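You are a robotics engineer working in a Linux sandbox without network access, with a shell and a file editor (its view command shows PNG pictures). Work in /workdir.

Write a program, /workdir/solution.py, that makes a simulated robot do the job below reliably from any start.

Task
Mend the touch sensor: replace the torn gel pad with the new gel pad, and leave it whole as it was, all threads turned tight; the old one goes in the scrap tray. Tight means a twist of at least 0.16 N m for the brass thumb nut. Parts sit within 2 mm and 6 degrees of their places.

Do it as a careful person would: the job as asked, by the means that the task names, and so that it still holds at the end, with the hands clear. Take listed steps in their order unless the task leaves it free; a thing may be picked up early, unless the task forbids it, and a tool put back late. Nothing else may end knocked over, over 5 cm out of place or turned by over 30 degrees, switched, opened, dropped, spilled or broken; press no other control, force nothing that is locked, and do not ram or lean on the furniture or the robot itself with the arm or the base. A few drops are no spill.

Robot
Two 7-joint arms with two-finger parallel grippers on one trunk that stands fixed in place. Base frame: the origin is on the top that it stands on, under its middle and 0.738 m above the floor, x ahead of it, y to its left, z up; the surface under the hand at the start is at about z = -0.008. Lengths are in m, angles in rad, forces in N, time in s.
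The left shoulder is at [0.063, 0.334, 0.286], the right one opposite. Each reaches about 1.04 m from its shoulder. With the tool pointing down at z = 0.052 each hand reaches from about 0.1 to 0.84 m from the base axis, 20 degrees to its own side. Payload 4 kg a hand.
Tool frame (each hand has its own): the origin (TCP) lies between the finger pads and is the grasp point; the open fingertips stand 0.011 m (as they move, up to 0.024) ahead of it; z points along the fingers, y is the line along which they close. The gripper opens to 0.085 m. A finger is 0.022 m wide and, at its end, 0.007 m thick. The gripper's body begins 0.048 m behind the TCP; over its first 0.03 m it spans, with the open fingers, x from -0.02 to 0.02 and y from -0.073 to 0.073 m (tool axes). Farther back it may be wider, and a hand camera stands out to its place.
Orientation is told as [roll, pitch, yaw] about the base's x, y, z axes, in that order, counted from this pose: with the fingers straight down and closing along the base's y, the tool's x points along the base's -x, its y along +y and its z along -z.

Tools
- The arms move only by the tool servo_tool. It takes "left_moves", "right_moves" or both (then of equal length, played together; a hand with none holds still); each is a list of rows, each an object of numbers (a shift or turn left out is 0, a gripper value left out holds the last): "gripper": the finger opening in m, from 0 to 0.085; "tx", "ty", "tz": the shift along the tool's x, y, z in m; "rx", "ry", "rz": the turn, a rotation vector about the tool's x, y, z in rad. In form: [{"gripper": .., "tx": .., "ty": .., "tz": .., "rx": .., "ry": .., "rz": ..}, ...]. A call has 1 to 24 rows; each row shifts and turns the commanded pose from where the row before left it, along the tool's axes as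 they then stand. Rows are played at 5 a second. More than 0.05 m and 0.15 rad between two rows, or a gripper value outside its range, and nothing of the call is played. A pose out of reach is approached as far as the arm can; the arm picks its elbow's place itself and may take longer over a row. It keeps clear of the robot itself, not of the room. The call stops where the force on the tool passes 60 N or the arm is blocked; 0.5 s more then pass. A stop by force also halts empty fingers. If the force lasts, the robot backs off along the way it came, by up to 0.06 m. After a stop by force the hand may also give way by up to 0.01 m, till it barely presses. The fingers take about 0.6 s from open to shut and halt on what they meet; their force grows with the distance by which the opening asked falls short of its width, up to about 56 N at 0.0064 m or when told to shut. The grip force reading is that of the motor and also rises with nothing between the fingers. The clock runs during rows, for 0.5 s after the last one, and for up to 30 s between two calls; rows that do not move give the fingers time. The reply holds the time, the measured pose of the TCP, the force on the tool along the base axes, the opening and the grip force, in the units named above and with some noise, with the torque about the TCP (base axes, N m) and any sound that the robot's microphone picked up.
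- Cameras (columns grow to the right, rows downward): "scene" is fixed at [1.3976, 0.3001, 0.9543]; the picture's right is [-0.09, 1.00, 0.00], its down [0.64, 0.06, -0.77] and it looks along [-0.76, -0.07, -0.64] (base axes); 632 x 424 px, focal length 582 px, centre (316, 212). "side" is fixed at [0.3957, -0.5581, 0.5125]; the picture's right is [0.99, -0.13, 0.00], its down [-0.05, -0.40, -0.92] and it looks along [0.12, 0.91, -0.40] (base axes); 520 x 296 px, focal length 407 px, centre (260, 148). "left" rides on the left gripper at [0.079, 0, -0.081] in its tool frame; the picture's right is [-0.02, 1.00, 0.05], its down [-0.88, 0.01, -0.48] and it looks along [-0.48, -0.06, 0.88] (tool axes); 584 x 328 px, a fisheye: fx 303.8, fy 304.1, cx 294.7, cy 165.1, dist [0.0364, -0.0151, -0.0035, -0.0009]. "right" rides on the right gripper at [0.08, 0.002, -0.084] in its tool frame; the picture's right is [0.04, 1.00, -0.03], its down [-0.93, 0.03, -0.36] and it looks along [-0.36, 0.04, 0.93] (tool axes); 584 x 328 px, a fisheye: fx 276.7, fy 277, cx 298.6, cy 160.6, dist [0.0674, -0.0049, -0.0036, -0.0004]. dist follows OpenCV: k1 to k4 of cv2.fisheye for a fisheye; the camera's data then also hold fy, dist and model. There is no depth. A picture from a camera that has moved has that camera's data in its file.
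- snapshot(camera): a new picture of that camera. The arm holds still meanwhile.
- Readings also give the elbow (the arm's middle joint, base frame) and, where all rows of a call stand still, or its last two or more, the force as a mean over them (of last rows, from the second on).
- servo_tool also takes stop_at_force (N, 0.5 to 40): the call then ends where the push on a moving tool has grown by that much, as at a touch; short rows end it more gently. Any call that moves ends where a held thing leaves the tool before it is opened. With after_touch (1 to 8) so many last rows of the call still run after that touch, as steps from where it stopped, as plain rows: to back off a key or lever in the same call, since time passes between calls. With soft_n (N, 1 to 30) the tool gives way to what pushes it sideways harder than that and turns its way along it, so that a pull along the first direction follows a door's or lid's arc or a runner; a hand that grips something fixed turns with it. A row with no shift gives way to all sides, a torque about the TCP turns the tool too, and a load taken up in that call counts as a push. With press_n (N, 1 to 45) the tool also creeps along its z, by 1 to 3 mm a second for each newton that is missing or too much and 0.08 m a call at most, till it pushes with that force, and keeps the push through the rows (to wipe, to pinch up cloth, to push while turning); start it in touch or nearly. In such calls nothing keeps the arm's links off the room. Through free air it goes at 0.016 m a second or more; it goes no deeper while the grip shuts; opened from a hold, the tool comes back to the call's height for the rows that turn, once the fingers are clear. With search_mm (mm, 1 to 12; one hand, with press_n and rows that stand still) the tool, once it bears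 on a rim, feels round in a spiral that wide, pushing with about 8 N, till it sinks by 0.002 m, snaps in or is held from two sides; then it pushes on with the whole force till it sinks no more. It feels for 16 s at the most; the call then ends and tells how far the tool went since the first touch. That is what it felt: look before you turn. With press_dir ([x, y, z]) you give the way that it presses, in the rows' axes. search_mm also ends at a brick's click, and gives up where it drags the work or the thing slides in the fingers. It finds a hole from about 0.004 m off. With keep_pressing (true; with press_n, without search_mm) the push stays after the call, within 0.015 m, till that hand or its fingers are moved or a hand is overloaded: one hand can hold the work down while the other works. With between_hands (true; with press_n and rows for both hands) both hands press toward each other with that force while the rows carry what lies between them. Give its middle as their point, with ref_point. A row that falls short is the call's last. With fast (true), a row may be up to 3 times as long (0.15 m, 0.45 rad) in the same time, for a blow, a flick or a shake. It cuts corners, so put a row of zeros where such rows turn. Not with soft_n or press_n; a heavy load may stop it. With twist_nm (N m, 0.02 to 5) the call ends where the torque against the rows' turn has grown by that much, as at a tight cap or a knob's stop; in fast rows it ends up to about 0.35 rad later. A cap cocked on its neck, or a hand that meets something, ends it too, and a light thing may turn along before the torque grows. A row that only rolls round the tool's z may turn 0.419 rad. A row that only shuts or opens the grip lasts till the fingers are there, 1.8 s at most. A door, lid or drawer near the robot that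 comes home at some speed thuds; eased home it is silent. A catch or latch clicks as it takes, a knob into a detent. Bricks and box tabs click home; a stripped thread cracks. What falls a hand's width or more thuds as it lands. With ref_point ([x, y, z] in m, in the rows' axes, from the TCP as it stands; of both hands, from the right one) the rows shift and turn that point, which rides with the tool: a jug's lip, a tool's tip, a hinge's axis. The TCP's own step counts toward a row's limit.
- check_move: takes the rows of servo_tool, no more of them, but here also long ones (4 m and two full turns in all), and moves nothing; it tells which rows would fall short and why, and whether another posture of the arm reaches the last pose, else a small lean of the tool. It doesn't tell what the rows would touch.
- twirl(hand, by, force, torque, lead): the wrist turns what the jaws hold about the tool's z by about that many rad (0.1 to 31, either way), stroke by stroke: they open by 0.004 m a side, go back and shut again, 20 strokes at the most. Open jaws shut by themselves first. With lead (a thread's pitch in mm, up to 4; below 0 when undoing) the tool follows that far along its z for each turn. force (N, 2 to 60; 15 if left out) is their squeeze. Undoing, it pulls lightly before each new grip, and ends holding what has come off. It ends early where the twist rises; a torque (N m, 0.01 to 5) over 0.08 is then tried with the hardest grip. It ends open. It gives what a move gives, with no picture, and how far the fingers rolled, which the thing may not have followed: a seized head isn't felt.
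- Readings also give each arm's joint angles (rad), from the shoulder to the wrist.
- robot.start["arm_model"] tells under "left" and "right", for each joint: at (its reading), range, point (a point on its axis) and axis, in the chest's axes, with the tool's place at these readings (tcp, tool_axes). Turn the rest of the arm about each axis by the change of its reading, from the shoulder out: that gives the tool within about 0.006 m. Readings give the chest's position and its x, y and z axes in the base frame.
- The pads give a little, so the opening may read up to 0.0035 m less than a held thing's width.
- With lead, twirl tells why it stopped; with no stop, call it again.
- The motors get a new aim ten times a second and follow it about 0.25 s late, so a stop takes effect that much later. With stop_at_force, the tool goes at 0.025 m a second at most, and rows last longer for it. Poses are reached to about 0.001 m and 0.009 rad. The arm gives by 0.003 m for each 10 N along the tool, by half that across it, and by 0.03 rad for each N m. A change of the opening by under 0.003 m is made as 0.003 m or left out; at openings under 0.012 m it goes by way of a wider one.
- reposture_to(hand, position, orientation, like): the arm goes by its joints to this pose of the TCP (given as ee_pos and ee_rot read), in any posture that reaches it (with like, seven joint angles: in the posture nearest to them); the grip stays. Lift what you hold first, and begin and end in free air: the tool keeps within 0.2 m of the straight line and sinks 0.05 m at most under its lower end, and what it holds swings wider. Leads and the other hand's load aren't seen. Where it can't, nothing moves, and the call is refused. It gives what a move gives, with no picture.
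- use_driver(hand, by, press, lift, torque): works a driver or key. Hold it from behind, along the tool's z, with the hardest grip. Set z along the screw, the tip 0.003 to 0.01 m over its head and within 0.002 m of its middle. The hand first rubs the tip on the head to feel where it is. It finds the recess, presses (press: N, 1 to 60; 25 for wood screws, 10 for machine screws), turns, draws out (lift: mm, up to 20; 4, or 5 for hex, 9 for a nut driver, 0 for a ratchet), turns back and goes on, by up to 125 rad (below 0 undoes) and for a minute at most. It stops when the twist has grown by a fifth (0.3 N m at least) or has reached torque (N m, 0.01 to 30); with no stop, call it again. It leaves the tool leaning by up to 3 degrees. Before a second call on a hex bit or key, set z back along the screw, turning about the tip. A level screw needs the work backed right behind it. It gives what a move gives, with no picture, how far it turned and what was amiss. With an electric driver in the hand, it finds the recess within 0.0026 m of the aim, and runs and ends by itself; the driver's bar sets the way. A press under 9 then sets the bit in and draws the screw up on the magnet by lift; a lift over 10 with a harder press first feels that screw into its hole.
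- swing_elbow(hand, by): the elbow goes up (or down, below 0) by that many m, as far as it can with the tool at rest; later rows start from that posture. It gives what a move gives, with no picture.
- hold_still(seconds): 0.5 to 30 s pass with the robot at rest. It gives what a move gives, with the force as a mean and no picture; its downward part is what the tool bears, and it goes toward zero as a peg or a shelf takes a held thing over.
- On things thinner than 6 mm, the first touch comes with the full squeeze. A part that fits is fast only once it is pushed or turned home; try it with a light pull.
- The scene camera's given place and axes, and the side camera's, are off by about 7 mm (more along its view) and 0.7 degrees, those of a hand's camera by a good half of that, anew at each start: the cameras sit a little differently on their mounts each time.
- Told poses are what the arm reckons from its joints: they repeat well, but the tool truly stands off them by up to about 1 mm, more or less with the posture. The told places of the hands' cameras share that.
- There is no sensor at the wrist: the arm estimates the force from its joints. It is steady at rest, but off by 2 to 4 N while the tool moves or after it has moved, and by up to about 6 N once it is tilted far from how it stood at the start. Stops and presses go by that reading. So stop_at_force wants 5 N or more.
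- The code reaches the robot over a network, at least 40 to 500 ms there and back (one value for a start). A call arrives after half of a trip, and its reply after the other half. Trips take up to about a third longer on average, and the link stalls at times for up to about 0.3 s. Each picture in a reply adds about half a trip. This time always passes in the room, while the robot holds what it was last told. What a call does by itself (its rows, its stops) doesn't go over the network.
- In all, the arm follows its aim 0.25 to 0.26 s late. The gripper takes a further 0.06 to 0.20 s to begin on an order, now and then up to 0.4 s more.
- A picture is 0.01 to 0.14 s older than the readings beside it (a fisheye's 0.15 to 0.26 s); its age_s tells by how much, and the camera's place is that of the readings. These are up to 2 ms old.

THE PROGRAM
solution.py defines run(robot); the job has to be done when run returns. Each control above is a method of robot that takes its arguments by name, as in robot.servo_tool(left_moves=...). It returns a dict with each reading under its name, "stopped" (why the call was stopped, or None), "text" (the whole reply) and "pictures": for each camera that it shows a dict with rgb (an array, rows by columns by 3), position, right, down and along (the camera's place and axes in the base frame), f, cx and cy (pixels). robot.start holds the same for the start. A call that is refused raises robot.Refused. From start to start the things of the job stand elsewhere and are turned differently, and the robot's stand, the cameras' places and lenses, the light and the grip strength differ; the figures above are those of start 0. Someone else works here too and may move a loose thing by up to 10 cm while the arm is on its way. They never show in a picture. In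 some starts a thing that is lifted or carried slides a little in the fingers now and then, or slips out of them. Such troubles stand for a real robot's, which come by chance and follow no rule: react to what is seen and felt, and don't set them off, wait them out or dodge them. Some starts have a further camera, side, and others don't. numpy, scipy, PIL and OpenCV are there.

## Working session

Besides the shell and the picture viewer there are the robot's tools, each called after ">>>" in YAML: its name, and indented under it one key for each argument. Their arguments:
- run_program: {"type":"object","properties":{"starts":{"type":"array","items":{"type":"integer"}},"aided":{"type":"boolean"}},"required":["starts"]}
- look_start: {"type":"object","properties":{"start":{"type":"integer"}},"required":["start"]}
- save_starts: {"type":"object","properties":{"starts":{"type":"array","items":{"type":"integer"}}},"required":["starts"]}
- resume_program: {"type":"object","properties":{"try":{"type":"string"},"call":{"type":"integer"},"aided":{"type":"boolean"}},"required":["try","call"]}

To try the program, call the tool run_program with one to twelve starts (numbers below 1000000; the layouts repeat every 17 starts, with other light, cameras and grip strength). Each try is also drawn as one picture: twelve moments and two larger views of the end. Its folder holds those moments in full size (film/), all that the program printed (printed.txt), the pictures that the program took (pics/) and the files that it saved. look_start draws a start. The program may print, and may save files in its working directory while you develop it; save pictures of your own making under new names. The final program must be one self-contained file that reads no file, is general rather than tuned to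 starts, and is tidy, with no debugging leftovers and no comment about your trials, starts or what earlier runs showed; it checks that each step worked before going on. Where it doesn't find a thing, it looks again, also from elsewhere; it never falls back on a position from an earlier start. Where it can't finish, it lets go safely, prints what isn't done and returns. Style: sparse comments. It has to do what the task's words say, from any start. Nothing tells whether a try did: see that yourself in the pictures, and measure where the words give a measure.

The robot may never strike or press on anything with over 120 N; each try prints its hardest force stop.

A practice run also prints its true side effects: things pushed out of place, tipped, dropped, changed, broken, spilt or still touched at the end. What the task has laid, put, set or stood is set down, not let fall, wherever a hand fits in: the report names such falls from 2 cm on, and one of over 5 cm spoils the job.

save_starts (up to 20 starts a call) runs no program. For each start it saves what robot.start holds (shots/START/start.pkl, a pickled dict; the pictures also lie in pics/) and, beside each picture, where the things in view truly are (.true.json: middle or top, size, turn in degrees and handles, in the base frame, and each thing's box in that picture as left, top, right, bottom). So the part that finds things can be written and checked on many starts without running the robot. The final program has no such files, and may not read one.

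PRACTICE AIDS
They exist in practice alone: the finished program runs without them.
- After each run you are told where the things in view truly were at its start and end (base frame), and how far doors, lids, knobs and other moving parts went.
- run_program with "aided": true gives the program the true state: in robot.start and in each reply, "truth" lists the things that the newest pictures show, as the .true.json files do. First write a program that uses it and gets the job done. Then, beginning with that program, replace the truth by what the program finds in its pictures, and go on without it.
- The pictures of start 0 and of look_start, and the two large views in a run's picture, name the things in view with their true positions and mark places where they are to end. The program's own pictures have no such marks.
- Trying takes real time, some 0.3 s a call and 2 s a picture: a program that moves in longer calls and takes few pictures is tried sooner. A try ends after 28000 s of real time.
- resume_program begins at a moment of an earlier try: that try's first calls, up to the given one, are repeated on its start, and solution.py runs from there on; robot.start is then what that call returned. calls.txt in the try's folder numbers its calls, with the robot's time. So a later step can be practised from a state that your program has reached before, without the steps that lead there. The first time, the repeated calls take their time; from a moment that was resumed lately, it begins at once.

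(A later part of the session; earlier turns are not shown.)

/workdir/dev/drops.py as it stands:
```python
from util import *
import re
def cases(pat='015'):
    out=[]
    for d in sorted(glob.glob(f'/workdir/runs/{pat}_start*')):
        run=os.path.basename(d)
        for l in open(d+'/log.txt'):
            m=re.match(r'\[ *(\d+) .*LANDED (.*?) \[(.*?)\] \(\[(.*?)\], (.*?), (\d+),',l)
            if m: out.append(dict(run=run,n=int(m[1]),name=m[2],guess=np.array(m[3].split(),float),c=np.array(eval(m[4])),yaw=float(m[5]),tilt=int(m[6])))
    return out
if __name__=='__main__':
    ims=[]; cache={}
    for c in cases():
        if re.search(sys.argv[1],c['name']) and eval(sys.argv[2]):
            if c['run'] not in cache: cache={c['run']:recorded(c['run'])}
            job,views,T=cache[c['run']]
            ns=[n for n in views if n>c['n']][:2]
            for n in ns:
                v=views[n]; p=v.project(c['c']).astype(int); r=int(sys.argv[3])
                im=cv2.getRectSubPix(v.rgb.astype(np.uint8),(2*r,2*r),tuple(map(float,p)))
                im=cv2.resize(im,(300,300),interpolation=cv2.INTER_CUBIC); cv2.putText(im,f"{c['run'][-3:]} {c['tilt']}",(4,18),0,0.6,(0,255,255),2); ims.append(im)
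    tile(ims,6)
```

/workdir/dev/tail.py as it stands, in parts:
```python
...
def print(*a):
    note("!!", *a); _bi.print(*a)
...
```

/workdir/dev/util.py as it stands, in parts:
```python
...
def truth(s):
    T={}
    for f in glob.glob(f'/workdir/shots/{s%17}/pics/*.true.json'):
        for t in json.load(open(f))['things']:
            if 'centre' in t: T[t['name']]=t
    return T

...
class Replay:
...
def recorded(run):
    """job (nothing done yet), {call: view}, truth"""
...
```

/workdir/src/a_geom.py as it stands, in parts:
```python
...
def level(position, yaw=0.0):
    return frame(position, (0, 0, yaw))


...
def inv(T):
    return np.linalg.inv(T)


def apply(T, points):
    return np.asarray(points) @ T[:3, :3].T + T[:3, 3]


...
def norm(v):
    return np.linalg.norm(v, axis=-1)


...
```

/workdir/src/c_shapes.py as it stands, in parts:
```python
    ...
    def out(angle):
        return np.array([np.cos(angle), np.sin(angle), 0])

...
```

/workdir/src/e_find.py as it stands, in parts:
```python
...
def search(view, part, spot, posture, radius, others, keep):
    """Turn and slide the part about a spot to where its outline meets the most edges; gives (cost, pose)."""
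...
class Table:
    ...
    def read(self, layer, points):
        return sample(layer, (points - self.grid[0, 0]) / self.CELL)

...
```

>>> run_program:
  starts: [107,108,109,110,111,112,113,114,115,116,117,118]
  aided: true

```text
start 107: the program ran to its end; ended at 506 s after 265 calls; force stops 0; side effects: ts hood on the floor; picture: runs/021_start107/film.png
truly, at the start (base frame, m): new gel pad middle [0.549, 0.465, 0.006], turned 112.0 degrees; dust hood middle [0.447, 0.285, 0.076], turned 47.0 degrees; scrap tray top [0.368, 0.054, -0.002], turned 71.0 degrees; leaflet middle [0.304, 0.542, 0.135], turned 49.0 degrees; scrap tray middle [0.368, 0.054, 0.008], turned 71.0 degrees
truly, at the end (base frame, m): new gel pad middle [0.549, 0.389, 0.006], turned -179.0 degrees; light ring middle [0.447, 0.285, 0.056], turned 47.0 degrees; clamp plate middle [0.447, 0.285, 0.064], turned 47.0 degrees; brass thumb nut middle [0.419, 0.256, 0.076], turned 47.0 degrees; brass thumb nut middle [0.474, 0.315, 0.077], turned -113.0 degrees; dust hood middle [0.791, 0.202, -0.703], turned -179.0 degrees; torn gel pad middle [0.447, 0.285, 0.06], turned 47.0 degrees; scrap tray top [0.368, 0.054, -0.002], turned 71.0 degrees; leaflet middle [0.304, 0.542, 0.135], turned 49.0 degrees; scrap tray middle [0.368, 0.054, 0.008], turned 71.0 degrees
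dropped (test)
LOST the dust hood was not found [([0.791, 0.202, -0.703], 144)]
its place is out of reach
LANDED new gel pad [0.55   0.3897 0.0057] 0 [([0.55, 0.39, 0.006], 0)]
RECOVERED new gel pad [([0.55, 0.39, 0.006], 0)]
its place is out of reach
LANDED new gel pad [0.552  0.389  0.0057] 0 [([0.553, 0.389, 0.006], 0)]
RECOVERED new gel pad [([0.553, 0.389, 0.006], 0)]
its place is out of reach
LANDED new gel pad [0.552  0.3893 0.0057] 0 [([0.552, 0.39, 0.006], 0)]
RECOVERED new gel pad [([0.552, 0.39, 0.006], 0)]
its place is out of reach
LANDED new gel pad [0.5518 0.3908 0.0064] 8 [([0.551, 0.39, 0.006], 0)]
RECOVERED new gel pad [([0.549, 0.389, 0.006], 0)]
wall 853

start 108: the program ran to its end; ended at 723 s after 351 calls; force stops 0; side effects: ts hood on the floor; picture: runs/021_start108/film.png
truly, at the start (base frame, m): new gel pad middle [0.672, 0.23, 0.006], turned -131.0 degrees; dust hood middle [0.541, 0.237, 0.07], turned 41.0 degrees; scrap tray top [0.397, 0.063, -0.001], turned 49.0 degrees; leaflet middle [0.4, 0.517, 0.119], turned 56.0 degrees; scrap tray middle [0.397, 0.063, 0.009], turned 49.0 degrees
truly, at the end (base frame, m): new gel pad middle [0.647, 0.327, 0.006], turned 41.0 degrees; light ring middle [0.541, 0.237, 0.051], turned 41.0 degrees; clamp plate middle [0.541, 0.237, 0.059], turned 41.0 degrees; brass thumb nut middle [0.514, 0.212, 0.071], turned -125.0 degrees; brass thumb nut middle [0.569, 0.262, 0.07], turned 179.0 degrees; dust hood middle [0.87, 0.265, -0.703], turned 108.0 degrees; torn gel pad middle [0.541, 0.237, 0.055], turned 41.0 degrees; scrap tray top [0.397, 0.063, -0.001], turned 49.0 degrees; leaflet middle [0.4, 0.517, 0.119], turned 56.0 degrees; scrap tray middle [0.397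, 0.063, 0.009], turned 49.0 degrees
dropped (test)
LOST the dust hood was not found [([0.87, 0.265, -0.703], 0)]
dropped (test)
LANDED new gel pad [0.5859 0.0357 0.01  ] 90 [([0.586, 0.036, 0.011], 90)]
RECOVERED new gel pad [([0.647, 0.448, 0.006], 0)]
its place is out of reach
LANDED new gel pad [0.6319 0.3412 0.0054] 0 [([0.632, 0.342, 0.006], 0)]
RECOVERED new gel pad [([0.632, 0.342, 0.006], 0)]
its place is out of reach
LANDED new gel pad [0.6337 0.342  0.0064] 9 [([0.632, 0.342, 0.006], 0)]
RECOVERED new gel pad [([0.633, 0.34, 0.006], 0)]
dropped (test)
LANDED new gel pad [0.5501 0.2279 0.0923] 157 [([0.611, 0.057, 0.006], 0)]
new gel pad: the fingers missed it
RECOVERED new gel pad [([0.647, 0.327, 0.006], 0)]
wall 1029

start 109: the program ran to its end; ended at 559 s after 252 calls; force stops 0; side effects: ts hood on the floor; picture: runs/021_start109/film.png
truly, at the start (base frame, m): new gel pad middle [0.622, 0.4, 0.01], turned 143.0 degrees; dust hood middle [0.52, 0.268, 0.083], turned 52.0 degrees; scrap tray top [0.458, 0.053, 0.001], turned 71.0 degrees; leaflet middle [0.387, 0.527, 0.137], turned 61.0 degrees; scrap tray middle [0.458, 0.053, 0.011], turned 71.0 degrees
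truly, at the end (base frame, m): new gel pad middle [0.325, 0.073, 0.01], turned 141.0 degrees; light ring middle [0.52, 0.268, 0.061], turned 52.0 degrees; clamp plate middle [0.519, 0.268, 0.07], turned 52.0 degrees; brass thumb nut middle [0.494, 0.235, 0.083], turned 87.0 degrees; brass thumb nut middle [0.546, 0.301, 0.084], turned 15.0 degrees; dust hood middle [0.809, 0.235, -0.699], turned -88.0 degrees; torn gel pad middle [0.52, 0.268, 0.066], turned 52.0 degrees; scrap tray top [0.458, 0.053, 0.001], turned 71.0 degrees; scrap tray middle [0.458, 0.053, 0.011], turned 71.0 degrees
dropped (test)
LOST the dust hood was not found [([0.809, 0.235, -0.699], 144)]
the fingers missed it
LANDED new gel pad [0.6788 0.4549 0.0097] 0 [([0.679, 0.455, 0.01], 0)]
RECOVERED new gel pad [([0.679, 0.455, 0.01], 0)]
its place is out of reach
LANDED new gel pad [0.3259 0.0728 0.0097] 0 [([0.326, 0.072, 0.01], 0)]
RECOVERED new gel pad [([0.326, 0.072, 0.01], 0)]
its place is out of reach
LANDED new gel pad [0.3254 0.0729 0.0097] 0 [([0.325, 0.073, 0.01], 0)]
RECOVERED new gel pad [([0.325, 0.073, 0.01], 0)]
its place is out of reach
LANDED new gel pad [0.3253 0.0734 0.0097] 0 [([0.325, 0.073, 0.01], 0)]
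RECOVERED new gel pad [([0.325, 0.073, 0.01], 0)]
wall 872

start 110: the program ran to its end; ended at 492 s after 247 calls; force stops 0; side effects: ts hood on the floor; picture: runs/021_start110/film.png
truly, at the start (base frame, m): new gel pad middle [0.727, 0.504, 0.007], turned -15.0 degrees; dust hood middle [0.547, 0.422, 0.074], turned 51.0 degrees; scrap tray top [0.492, 0.221, -0.001], turned 50.0 degrees; leaflet middle [0.264, 0.556, 0.139], turned 44.0 degrees; scrap tray middle [0.492, 0.221, 0.009], turned 50.0 degrees
truly, at the end (base frame, m): new gel pad middle [0.427, 0.451, 0.007], turned 6.0 degrees; light ring middle [0.547, 0.422, 0.054], turned 51.0 degrees; clamp plate middle [0.547, 0.422, 0.062], turned 51.0 degrees; brass thumb nut middle [0.522, 0.392, 0.073], turned 51.0 degrees; brass thumb nut middle [0.571, 0.452, 0.074], turned 47.0 degrees; dust hood middle [1.409, -0.084, -0.7], turned -14.0 degrees; torn gel pad middle [0.547, 0.422, 0.058], turned 51.0 degrees; scrap tray top [0.492, 0.221, -0.001], turned 50.0 degrees; leaflet middle [0.264, 0.556, 0.139], turned 44.0 degrees; scrap tray middle [0.492, 0.221, 0.009], turned 50.0 degrees
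dropped (test)
LOST the dust hood was not found [([1.409, -0.084, -0.7], 90)]
its place is out of reach
LANDED new gel pad [0.4272 0.4508 0.0066] 0 [([0.427, 0.451, 0.007], 0)]
RECOVERED new gel pad [([0.427, 0.451, 0.007], 0)]
its place is out of reach
LANDED new gel pad [0.427  0.4507 0.0066] 0 [([0.427, 0.451, 0.007], 0)]
RECOVERED new gel pad [([0.427, 0.451, 0.007], 0)]
its place is out of reach
LANDED new gel pad [0.4271 0.4512 0.0066] 0 [([0.427, 0.452, 0.007], 0)]
RECOVERED new gel pad [([0.427, 0.452, 0.007], 0)]
its place is out of reach
LANDED new gel pad [0.4267 0.4505 0.0066] 0 [([0.427, 0.451, 0.007], 0)]
RECOVERED new gel pad [([0.427, 0.451, 0.007], 0)]
wall 822

start 111: the program ran to its end; ended at 545 s after 248 calls; force stops 0; side effects: ts hood on the floor; picture: runs/021_start111/film.png
truly, at the start (base frame, m): new gel pad middle [0.776, 0.506, 0.002], turned -173.0 degrees; dust hood middle [0.651, 0.345, 0.067], turned 41.0 degrees; scrap tray top [0.501, 0.148, -0.006], turned 18.0 degrees; leaflet middle [0.432, 0.485, 0.126], turned 30.0 degrees; scrap tray middle [0.501, 0.148, 0.004], turned 18.0 degrees
truly, at the end (base frame, m): new gel pad middle [0.502, 0.269, 0.002], turned 176.0 degrees; light ring middle [0.651, 0.345, 0.048], turned 41.0 degrees; clamp plate middle [0.651, 0.345, 0.056], turned 41.0 degrees; brass thumb nut middle [0.622, 0.32, 0.067], turned -77.0 degrees; brass thumb nut middle [0.679, 0.369, 0.067], turned 41.0 degrees; dust hood middle [1.434, -0.343, -0.709], turned -150.0 degrees; torn gel pad middle [0.651, 0.345, 0.052], turned 41.0 degrees; scrap tray top [0.501, 0.148, -0.006], turned 18.0 degrees; scrap tray middle [0.501, 0.148, 0.004], turned 18.0 degrees; leaflet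 middle [0.432, 0.485, 0.126], turned 30.0 degrees
dropped (test)
LOST the dust hood was not found [([1.434, -0.343, -0.709], 144)]
its place is out of reach
LANDED new gel pad [0.5312 0.2847 0.0018] 0 [([0.531, 0.285, 0.002], 0)]
RECOVERED new gel pad [([0.531, 0.285, 0.002], 0)]
its place is out of reach
LANDED new gel pad [0.5019 0.2701 0.0018] 0 [([0.502, 0.27, 0.002], 0)]
RECOVERED new gel pad [([0.502, 0.27, 0.002], 0)]
its place is out of reach
LANDED new gel pad [0.5015 0.2692 0.0018] 0 [([0.501, 0.269, 0.002], 0)]
RECOVERED new gel pad [([0.501, 0.269, 0.002], 0)]
its place is out of reach
LANDED new gel pad [0.5019 0.2692 0.0018] 0 [([0.502, 0.269, 0.002], 0)]
RECOVERED new gel pad [([0.502, 0.269, 0.002], 0)]
wall 833

start 112: the program ran to its end; ended at 1357 s after 704 calls; force stops 0; side effects: none; picture: runs/021_start112/film.png
truly, at the start (base frame, m): new gel pad middle [0.527, 0.596, 0.008], turned 78.0 degrees; dust hood middle [0.575, 0.415, 0.083], turned 52.0 degrees; scrap tray top [0.433, 0.23, -0.001], turned 55.0 degrees; leaflet middle [0.344, 0.618, 0.137], turned 61.0 degrees; scrap tray middle [0.433, 0.23, 0.009], turned 55.0 degrees
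truly, at the end (base frame, m): new gel pad middle [0.575, 0.599, 0.008], turned 97.0 degrees; light ring middle [0.575, 0.415, 0.061], turned 52.0 degrees; clamp plate middle [0.575, 0.415, 0.07], turned 52.0 degrees; brass thumb nut middle [0.549, 0.382, 0.082], turned 52.0 degrees; brass thumb nut middle [0.602, 0.449, 0.084], turned 2.0 degrees; dust hood middle [0.47, 0.475, 0.032], turned -128.0 degrees; torn gel pad middle [0.575, 0.415, 0.065], turned 52.0 degrees; scrap tray top [0.433, 0.23, -0.001], turned 55.0 degrees; leaflet middle [0.337, 0.624, 0.137], turned 61.0 degrees; scrap tray middle [0.433, 0.23, 0.009], turned 55.0 degrees
dust hood: stopped in row 14 (left hand): the held thing left the tool; the commanded pose is now the measured one
dropped (test)
LANDED dust hood [0.4548 0.5071 0.0325] 180 [([0.455, 0.508, 0.032], 180)]
RECOVERED dust hood [([0.725, 0.596, 0.032], 0)]
dropped (test)
LANDED new gel pad [0.4637 0.5525 0.0077] 180 [([0.546, 0.444, 0.115], 0)]
new gel pad: stopped in row 7 (left hand): the held thing left the tool; the commanded pose is now the measured one
new gel pad: stopped in row 16 (left hand): the held thing left the tool; the commanded pose is now the measured one
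RECOVERED new gel pad [([0.575, 0.601, 0.008], 0)]
stopped in row 4 (left hand): the held thing left the tool; the commanded pose is now the measured one
LANDED dust hood [0.7208 0.5939 0.0325] 0 [([0.72, 0.595, 0.032], 0)]
RECOVERED dust hood [([0.72, 0.595, 0.032], 0)]
dropped (test)
LANDED new gel pad [0.4337 0.4853 0.0077] 180 [([0.434, 0.486, 0.008], 180)]
RECOVERED new gel pad [([0.575, 0.599, 0.008], 0)]
dropped (test)
LANDED dust hood [0.4782 0.5159 0.0304] 143 [([0.478, 0.516, 0.03], 144)]
dust hood: something is in the hand's way
RECOVERED dust hood [([0.47, 0.475, 0.032], 0)]
wall 1583

start 113: the program ran to its end; ended at 1025 s after 449 calls; force stops 0; side effects: ts hood on the floor; picture: runs/021_start113/film.png
truly, at the start (base frame, m): new gel pad middle [0.274, -0.577, 0.01], turned 60.0 degrees; dust hood middle [0.336, -0.449, 0.076], turned -46.0 degrees; scrap tray top [0.196, -0.259, 0.002], turned -70.0 degrees; leaflet middle [0.546, -0.274, 0.124], turned -56.0 degrees
truly, at the end (base frame, m): new gel pad middle [0.276, -0.656, 0.01], turned 49.0 degrees; light ring middle [0.336, -0.449, 0.056], turned -46.0 degrees; clamp plate middle [0.336, -0.449, 0.065], turned -46.0 degrees; brass thumb nut middle [0.31, -0.421, 0.076], turned -46.0 degrees; brass thumb nut middle [0.363, -0.476, 0.076], turned -113.0 degrees; dust hood middle [0.735, -0.558, -0.701], turned -128.0 degrees; torn gel pad middle [0.336, -0.449, 0.061], turned -46.0 degrees; scrap tray top [0.196, -0.259, 0.002], turned -70.0 degrees
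the fingers missed it
LANDED dust hood [ 0.1938 -0.0523  0.0304] 0 [([0.194, -0.052, 0.031], 0)]
RECOVERED dust hood [([0.194, -0.052, 0.031], 0)]
dropped (test)
LANDED new gel pad [ 0.3492 -0.4752  0.085 ] 0 [([0.261, -0.636, 0.01], 0)]
new gel pad: it is not seen where it should be
new gel pad: the fingers missed it
new gel pad: the fingers missed it
new gel pad: the fingers missed it
new gel pad: the fingers missed it
new gel pad: the fingers missed it
new gel pad: the fingers missed it
new gel pad: the fingers missed it
new gel pad: the fingers missed it
new gel pad: the fingers missed it
new gel pad: the fingers missed it
new gel pad: the fingers missed it
new gel pad: the fingers missed it
new gel pad: the fingers missed it
LOST the new gel pad could not be brought to its place [([0.261, -0.636, 0.01], 0)]
dropped (test)
LOST the dust hood was not found [([0.735, -0.558, -0.701], 144)]
wall 1385

start 114: the program ran to its end; ended at 1203 s after 573 calls; force stops 0; side effects: none; picture: runs/021_start114/film.png
truly, at the start (base frame, m): new gel pad middle [0.594, 0.458, 0.007], turned -108.0 degrees; dust hood middle [0.597, 0.287, 0.081], turned 40.0 degrees; scrap tray top [0.436, 0.18, -0.003], turned 52.0 degrees; scrap tray middle [0.436, 0.18, 0.008], turned 52.0 degrees; leaflet middle [0.373, 0.511, 0.133], turned 31.0 degrees
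truly, at the end (base frame, m): new gel pad middle [0.507, 0.372, 0.007], turned -96.0 degrees; light ring middle [0.597, 0.287, 0.059], turned 40.0 degrees; clamp plate middle [0.597, 0.287, 0.068], turned 40.0 degrees; brass thumb nut middle [0.564, 0.259, 0.081], turned 40.0 degrees; brass thumb nut middle [0.63, 0.315, 0.081], turned 40.0 degrees; dust hood middle [0.688, 0.451, 0.03], turned -5.0 degrees; torn gel pad middle [0.597, 0.287, 0.064], turned 40.0 degrees; scrap tray top [0.436, 0.18, -0.003], turned 52.0 degrees; leaflet middle [0.369, 0.516, 0.133], turned 32.0 degrees; scrap tray middle [0.436, 0.18, 0.008], turned 52.0 degrees
dropped (test)
LANDED dust hood [0.4534 0.3712 0.0293] 144 [([0.453, 0.371, 0.028], 144)]
dust hood: stopped in row 17 (left hand): the held thing left the tool; the commanded pose is now the measured one
RECOVERED dust hood [([0.286, -0.01, 0.03], 0)]
dropped (test)
LANDED new gel pad [0.5908 0.4379 0.0064] 0 [([0.59, 0.438, 0.007], 0)]
RECOVERED new gel pad [([0.59, 0.438, 0.007], 0)]
dropped (test)
LANDED dust hood [0.526  0.3584 0.029 ] 143 [([0.525, 0.359, 0.028], 144)]
RECOVERED dust hood [([0.288, -0.009, 0.03], 0)]
dropped (test)
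LANDED new gel pad [0.5228 0.4592 0.0064] 0 [([0.522, 0.459, 0.007], 0)]
RECOVERED new gel pad [([0.522, 0.459, 0.007], 0)]
stopped in row 10 (left hand): the held thing left the tool; the commanded pose is now the measured one
LANDED dust hood [0.3357 0.0429 0.0301] 0 [([0.335, 0.044, 0.03], 0)]
RECOVERED dust hood [([0.335, 0.044, 0.03], 0)]
dropped (test)
LANDED new gel pad [0.4868 0.4344 0.0064] 0 [([0.486, 0.434, 0.007], 0)]
RECOVERED new gel pad [([0.486, 0.434, 0.007], 0)]
dropped (test)
LANDED dust hood [0.5475 0.4273 0.0292] 144 [([0.547, 0.427, 0.028], 144)]
RECOVERED dust hood [([0.688, 0.451, 0.03], 0)]
it is not seen where it should be
LANDED new gel pad [0.4799 0.4443 0.0115] 22 [([0.479, 0.443, 0.007], 0)]
RECOVERED new gel pad [([0.507, 0.372, 0.007], 0)]
wall 1375

start 115: the program ran to its end; ended at 517 s after 251 calls; force stops 0; side effects: ts hood on the floor; picture: runs/021_start115/film.png
truly, at the start (base frame, m): new gel pad middle [0.71, 0.489, 0.009], turned 81.0 degrees; dust hood middle [0.609, 0.386, 0.083], turned 45.0 degrees; scrap tray top [0.54, 0.197, 0.0], turned 37.0 degrees; leaflet middle [0.328, 0.507, 0.139], turned 30.0 degrees; scrap tray middle [0.54, 0.197, 0.011], turned 37.0 degrees
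truly, at the end (base frame, m): new gel pad middle [0.46, 0.296, 0.009], turned 0.0 degrees; light ring middle [0.609, 0.386, 0.061], turned 45.0 degrees; clamp plate middle [0.609, 0.386, 0.07], turned 45.0 degrees; brass thumb nut middle [0.579, 0.355, 0.084], turned -123.0 degrees; brass thumb nut middle [0.639, 0.416, 0.083], turned 45.0 degrees; dust hood middle [0.592, -0.131, -0.697], turned -39.0 degrees; torn gel pad middle [0.609, 0.386, 0.066], turned 45.0 degrees; scrap tray top [0.54, 0.197, 0.0], turned 37.0 degrees; scrap tray middle [0.54, 0.197, 0.011], turned 37.0 degrees; leaflet middle [0.328, 0.507, 0.139], turned 30.0 degrees
dropped (test)
LOST the dust hood was not found [([0.592, -0.131, -0.697], 180)]
its place is out of reach
LANDED new gel pad [0.4599 0.295  0.0084] 0 [([0.459, 0.296, 0.009], 0)]
RECOVERED new gel pad [([0.459, 0.296, 0.009], 0)]
its place is out of reach
LANDED new gel pad [0.4603 0.295  0.0084] 0 [([0.46, 0.296, 0.009], 0)]
RECOVERED new gel pad [([0.46, 0.296, 0.009], 0)]
its place is out of reach
LANDED new gel pad [0.4594 0.2945 0.0084] 0 [([0.459, 0.295, 0.009], 0)]
RECOVERED new gel pad [([0.459, 0.295, 0.009], 0)]
its place is out of reach
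LANDED new gel pad [0.4603 0.2951 0.0084] 0 [([0.46, 0.296, 0.009], 0)]
RECOVERED new gel pad [([0.46, 0.296, 0.009], 0)]
wall 847

start 116: the program ran to its end; ended at 533 s after 265 calls; force stops 0; side effects: ts hood on the floor; picture: runs/021_start116/film.png
truly, at the start (base frame, m): new gel pad middle [0.716, 0.314, 0.009], turned -67.0 degrees; dust hood middle [0.514, 0.247, 0.078], turned 45.0 degrees; scrap tray top [0.32, 0.104, 0.0], turned 7.0 degrees; leaflet middle [0.435, 0.506, 0.129], turned 58.0 degrees; scrap tray middle [0.32, 0.104, 0.011], turned 7.0 degrees
truly, at the end (base frame, m): new gel pad middle [0.469, 0.097, 0.009], turned -1.0 degrees; light ring middle [0.514, 0.247, 0.057], turned 45.0 degrees; clamp plate middle [0.514, 0.247, 0.066], turned 45.0 degrees; brass thumb nut middle [0.485, 0.219, 0.077], turned 45.0 degrees; brass thumb nut middle [0.542, 0.275, 0.077], turned 45.0 degrees; dust hood middle [0.503, -0.349, -0.698], turned 47.0 degrees; torn gel pad middle [0.514, 0.247, 0.062], turned 45.0 degrees; scrap tray top [0.32, 0.104, 0.0], turned 7.0 degrees; scrap tray middle [0.32, 0.104, 0.011], turned 7.0 degrees; leaflet middle [0.435, 0.506, 0.129], turned 58.0 degrees
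dropped (test)
LOST the dust hood was not found [([0.503, -0.349, -0.698], 90)]
its place is out of reach
LANDED new gel pad [0.4694 0.0968 0.0081] 0 [([0.469, 0.097, 0.009], 0)]
RECOVERED new gel pad [([0.469, 0.097, 0.009], 0)]
its place is out of reach
LANDED new gel pad [0.4702 0.0963 0.0081] 0 [([0.469, 0.097, 0.009], 0)]
RECOVERED new gel pad [([0.469, 0.097, 0.009], 0)]
its place is out of reach
LANDED new gel pad [0.4704 0.0962 0.0081] 0 [([0.469, 0.097, 0.009], 0)]
RECOVERED new gel pad [([0.469, 0.097, 0.009], 0)]
its place is out of reach
LANDED new gel pad [0.47   0.0965 0.0081] 0 [([0.469, 0.097, 0.009], 0)]
RECOVERED new gel pad [([0.469, 0.097, 0.009], 0)]
wall 806

start 117: the program ran to its end; ended at 445 s after 241 calls; force stops 0; side effects: ts hood on the floor; picture: runs/021_start117/film.png
truly, at the start (base frame, m): new gel pad middle [0.107, 0.212, 0.004], turned -75.0 degrees; dust hood middle [0.144, 0.065, 0.077], turned 96.0 degrees; scrap tray top [0.216, -0.158, -0.005], turned 95.0 degrees; scrap tray middle [0.216, -0.158, 0.006], turned 95.0 degrees
truly, at the end (base frame, m): new gel pad middle [0.107, 0.212, 0.004], turned -75.0 degrees; light ring middle [0.144, 0.065, 0.055], turned 96.0 degrees; clamp plate middle [0.144, 0.065, 0.064], turned 96.0 degrees; brass thumb nut middle [0.148, 0.023, 0.076], turned 96.0 degrees; brass thumb nut middle [0.139, 0.107, 0.077], turned -156.0 degrees; dust hood middle [1.559, 0.307, -0.702], turned 108.0 degrees; torn gel pad middle [0.144, 0.065, 0.06], turned 96.0 degrees; scrap tray top [0.216, -0.158, -0.005], turned 95.0 degrees; leaflet middle [-0.188, 0.103, 0.123], turned 100.0 degrees; scrap tray middle [0.216, -0.158, 0.006], turned 95.0 degrees
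dropped (test)
LOST the dust hood was not found [([1.559, 0.307, -0.702], 90)]
there is no room to look at it
LANDED new gel pad [0.107  0.2128 0.0054] 0 [([0.107, 0.212, 0.004], 0)]
RECOVERED new gel pad [([0.107, 0.212, 0.004], 0)]
Traceback (most recent call last):
  File "solution.py", line 1729, in run
    try: _run(r)
         ~~~~^^^
  File "solution.py", line 1757, in _run
    grasp = job.plan(part, job.table_spots(part)); job.inspect(part, grasp); job.pick(part, grasp); drop(part)
                                                   ~~~~~~~~~~~^^^^^^^^^^^^^
  File "solution.py", line 1426, in inspect
    gap, others = min(0.085, grasp.width + 0.03), self.solids(part)
                             ^^^^^^^^^^^
AttributeError: 'NoneType' object has no attribute 'width'

wall 779

start 118: the program ran to its end; ended at 491 s after 262 calls; force stops 0; side effects: ts hood on the floor; picture: runs/021_start118/film.png
truly, at the start (base frame, m): new gel pad middle [0.666, 0.185, 0.009], turned -118.0 degrees; dust hood middle [0.615, 0.3, 0.076], turned 42.0 degrees; scrap tray top [0.473, 0.06, 0.001], turned -2.0 degrees; leaflet middle [0.403, 0.456, 0.131], turned 58.0 degrees; scrap tray middle [0.473, 0.06, 0.011], turned -2.0 degrees
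truly, at the end (base frame, m): new gel pad middle [0.511, 0.194, 0.009], turned 176.0 degrees; light ring middle [0.615, 0.3, 0.056], turned 42.0 degrees; clamp plate middle [0.615, 0.3, 0.064], turned 42.0 degrees; brass thumb nut middle [0.586, 0.274, 0.076], turned -105.0 degrees; brass thumb nut middle [0.644, 0.326, 0.075], turned 42.0 degrees; dust hood middle [1.452, 0.029, -0.701], turned -81.0 degrees; torn gel pad middle [0.615, 0.3, 0.06], turned 42.0 degrees; scrap tray top [0.473, 0.06, 0.001], turned -2.0 degrees; scrap tray middle [0.473, 0.06, 0.011], turned -2.0 degrees; leaflet middle [0.403, 0.456, 0.131], turned 58.0 degrees
dropped (test)
LOST the dust hood was not found [([1.452, 0.029, -0.701], 144)]
it is not seen where it should be
LANDED new gel pad [0.694  0.1084 0.0078] 0 [([0.694, 0.109, 0.009], 0)]
RECOVERED new gel pad [([0.694, 0.109, 0.009], 0)]
its place is out of reach
LANDED new gel pad [0.5245 0.1925 0.0078] 0 [([0.525, 0.193, 0.009], 0)]
RECOVERED new gel pad [([0.525, 0.193, 0.009], 0)]
its place is out of reach
LANDED new gel pad [0.5403 0.1794 0.0078] 0 [([0.541, 0.18, 0.009], 0)]
RECOVERED new gel pad [([0.541, 0.18, 0.009], 0)]
its place is out of reach
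LANDED new gel pad [0.5106 0.1936 0.0078] 0 [([0.511, 0.194, 0.009], 0)]
RECOVERED new gel pad [([0.511, 0.194, 0.009], 0)]
wall 853
```

```bash
cd /workdir/dev && cat > t20.py <<'E'
from t8 import *
print('layout: robot side / leaflet side')
for s in range(17):
    T=truth(s); h=T['dust hood']; S=level([*h['centre'][:2],0],np.radians(h['yaw']))
    L=apply(inv(S),T['leaflet']['centre']) if 'leaflet' in T else None
    print(s,np.round(apply(inv(S),np.zeros(3))[:2],2),None if L is None else np.round(L[:2],2),'tray',np.round(apply(inv(S),T['scrap tray']['centre'])[:2],2),'pad',np.round(apply(inv(S),T['new gel pad']['centre'])[:2],2))
for d in sorted(glob.glob('/workdir/runs/021_*')):
    r=Replay(os.path.basename(d)); job,views,T=recorded(os.path.basename(d)); h=T['dust hood']; S=level([*h['centre'][:2],0],np.radians(h['yaw'])); sg=np.sign(apply(inv(S),np.zeros(3))[1])
    L=open(d+'/log.txt').read().split('\n'); out=[]
    for i,l in enumerate(L):
        if '=== drop' in l: part=l.split()[-1]
        if 'dropped (test)' in l and part=='hood':
            n=int(l[1:4]); out.append(round(sg*apply(inv(S),r.calls[n][2][job.arm.hand+'_ee_pos'])[1],3))
    print(d[-3:],out)
for d in sorted(glob.glob('/workdir/runs/01[89]_*')):
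    job,views,T=recorded(os.path.basename(d)); h=T['dust hood']; S=level([*h['centre'][:2],0],np.radians(h['yaw'])); sg=np.sign(apply(inv(S),np.zeros(3))[1]); P={}
    for l in open(d+'/log.txt'):
        m=re.search(r'inspect (.*?) \[.*?\] \[(.*?)\]',l)
        if m and 'pad' not in m[1]:
            p=apply(inv(S),np.array(m[2].split(),float))
            if norm(p[:2])>0.06: P.setdefault(m[1][:5],tuple(np.round(sg*p[:2]*100).astype(int).tolist()))
    print(d[-3:],int(d[-3:])%17,P)
for c in cases():
    if c['c'][2]<-0.1: print(c['run'],c['name'])
print(len(cases()))
E
python3 t20.py
```

```text
layout: robot side / leaflet side
0 [-0.51  0.16] [0.12 0.23] tray [-0.19  0.12] pad [ 0.13 -0.  ]
1 [-0.59  0.21] [0.03 0.26] tray [-0.25 -0.04] pad [0.2  0.05]
2 [0.11 0.12] None tray [-0.2   0.03] pad [0.13 0.03]
3 [-0.64  0.16] [-0.03  0.23] tray [-0.24  0.01] pad [ 0.14 -0.07]
4 [-0.56  0.14] [0.1  0.27] tray [-0.19  0.03] pad [ 0.15 -0.01]
5 [-0.51  0.13] [0.09 0.28] tray [-0.22 -0.1 ] pad [0.2  0.05]
6 [-0.56  0.18] [0.08 0.3 ] tray [-0.22 -0.04] pad [ 0.09 -0.09]
7 [-0.53  0.24] [0.12 0.26] tray [-0.21 -0.08] pad [0.17 0.  ]
8 [-0.67  0.16] [-0.07  0.3 ] tray [-0.19 -0.08] pad [ 0.18 -0.09]
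9 [-0.72  0.17] [-0.07  0.25] tray [-0.24 -0.05] pad [0.2  0.04]
10 [-0.68  0.2 ] [0.02 0.31] tray [-0.23 -0.  ] pad [0.11 0.15]
11 [-0.56  0.07] [0.02 0.27] tray [-0.23  0.03] pad [ 0.05 -0.13]
12 [-0.64  0.16] [-0.03  0.32] tray [-0.19  0.02] pad [0.11 0.13]
13 [-0.7   0.16] [-0.11  0.28] tray [-0.18 -0.08] pad [0.14 0.  ]
14 [-0.54  0.19] [0.13 0.24] tray [-0.24  0.04] pad [ 0.19 -0.1 ]
15 [-0.05  0.15] None tray [-0.23 -0.05] pad [0.15 0.02]
16 [-0.66  0.19] [-0.05  0.26] tray [-0.27 -0.08] pad [-0.04 -0.12]
107 [np.float64(-0.052)]
108 [np.float64(-0.053)]
109 [np.float64(-0.044)]
110 [np.float64(-0.05)]
111 [np.float64(-0.048)]
112 [np.float64(0.049), np.float64(0.044)]
113 [np.float64(-0.051)]
114 [np.float64(0.049), np.float64(0.054), np.float64(0.052)]
115 [np.float64(-0.052)]
116 [np.float64(-0.044)]
117 [np.float64(-0.042)]
118 [np.float64(-0.057)]
129 10 {'dust ': (-4, 12), 'first': (13, 8), 'secon': (-12, -9), 'clamp': (-2, -13), 'light': (-38, -7)}
130 11 {'dust ': (17, 0), 'first': (11, -10), 'secon': (4, 11), 'clamp': (-31, 26), 'light': (-5, 12)}
131 12 {'dust ': (-18, -12), 'first': (-6, 11), 'secon': (0, 12), 'clamp': (-2, -12), 'light': (-35, -6)}
132 13 {'dust ': (-19, 9), 'first': (-5, -12), 'secon': (-30, 0), 'clamp': (-37, -3), 'light': (18, 10)}
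136 0 {'dust ': (-16, -5), 'first': (-1, -11), 'secon': (5, -10), 'clamp': (-33, -1), 'light': (21, 2)}
137 1 {'dust ': (-42, 8), 'first': (14, 0), 'secon': (-12, -9), 'clamp': (0, -12), 'light': (-25, 8)}
138 2 {'dust ': (-8, -12), 'first': (-8, 11), 'secon': (-20, -9)}
139 3 {'dust ': (-5, -12), 'first': (-16, -10), 'secon': (-23, -10), 'clamp': (13, 4), 'light': (-42, 2)}
140 4 {'dust ': (-29, -9), 'first': (-12, -9), 'secon': (13, 6), 'clamp': (-1, -12), 'light': (12, -11)}
141 5 {'dust ': (-34, 1), 'first': (14, -2), 'secon': (-5, -10), 'clamp': (17, -9), 'light': (10, 11)}
142 6 {'dust ': (13, 10), 'first': (13, -1), 'secon': (-2, -10), 'clamp': (-15, 10), 'light': (-8, -12)}
143 7 {'dust ': (-27, 8), 'first': (-13, 5), 'secon': (-7, -11), 'clamp': (4, -12), 'light': (17, 10)}
130 11 {'dust ': (18, 4)}
138 2 {'dust ': (-8, -12), 'first': (-8, 11), 'secon': (-19, -9), 'clamp': (-27, -11), 'light': (7, -12)}
139 3 {'dust ': (-5, -12), 'first': (-16, -10), 'secon': (-25, -10), 'clamp': (14, 4), 'light': (-39, -4)}
144 8 {'dust ': (-16, 8), 'first': (-1, -11), 'secon': (13, 1), 'clamp': (-4, 12), 'light': (17, 8)}
145 9 {'dust ': (-18, 7), 'first': (-10, -9), 'secon': (-12, -2), 'clamp': (-40, 0), 'light': (0, -12)}
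146 10 {}
147 11 {'dust ': (17, -2), 'first': (4, 11), 'secon': (-2, 11), 'clamp': (-35, 24), 'light': (27, 9)}
148 12 {'dust ': (-18, -12), 'first': (-6, 11), 'secon': (1, 11), 'clamp': (-2, -12), 'light': (16, 2)}
149 13 {'dust ': (-19, 9), 'first': (-5, -12), 'secon': (-6, 11), 'clamp': (-33, 1), 'light': (-50, -3)}
150 14 {'dust ': (2, -13), 'first': (14, -1), 'secon': (-13, -4), 'clamp': (18, 5), 'light': (-14, -12)}
151 15 {'dust ': (6, -13), 'first': (10, 11), 'secon': (-7, -11), 'clamp': (20, -8), 'light': (12, 17)}
152 16 {'dust ': (-17, 1), 'first': (-12, -9), 'secon': (-1, 10), 'clamp': (12, 9), 'light': (-35, 6)}
015_start116 dust hood
015_start117 dust hood
59
```

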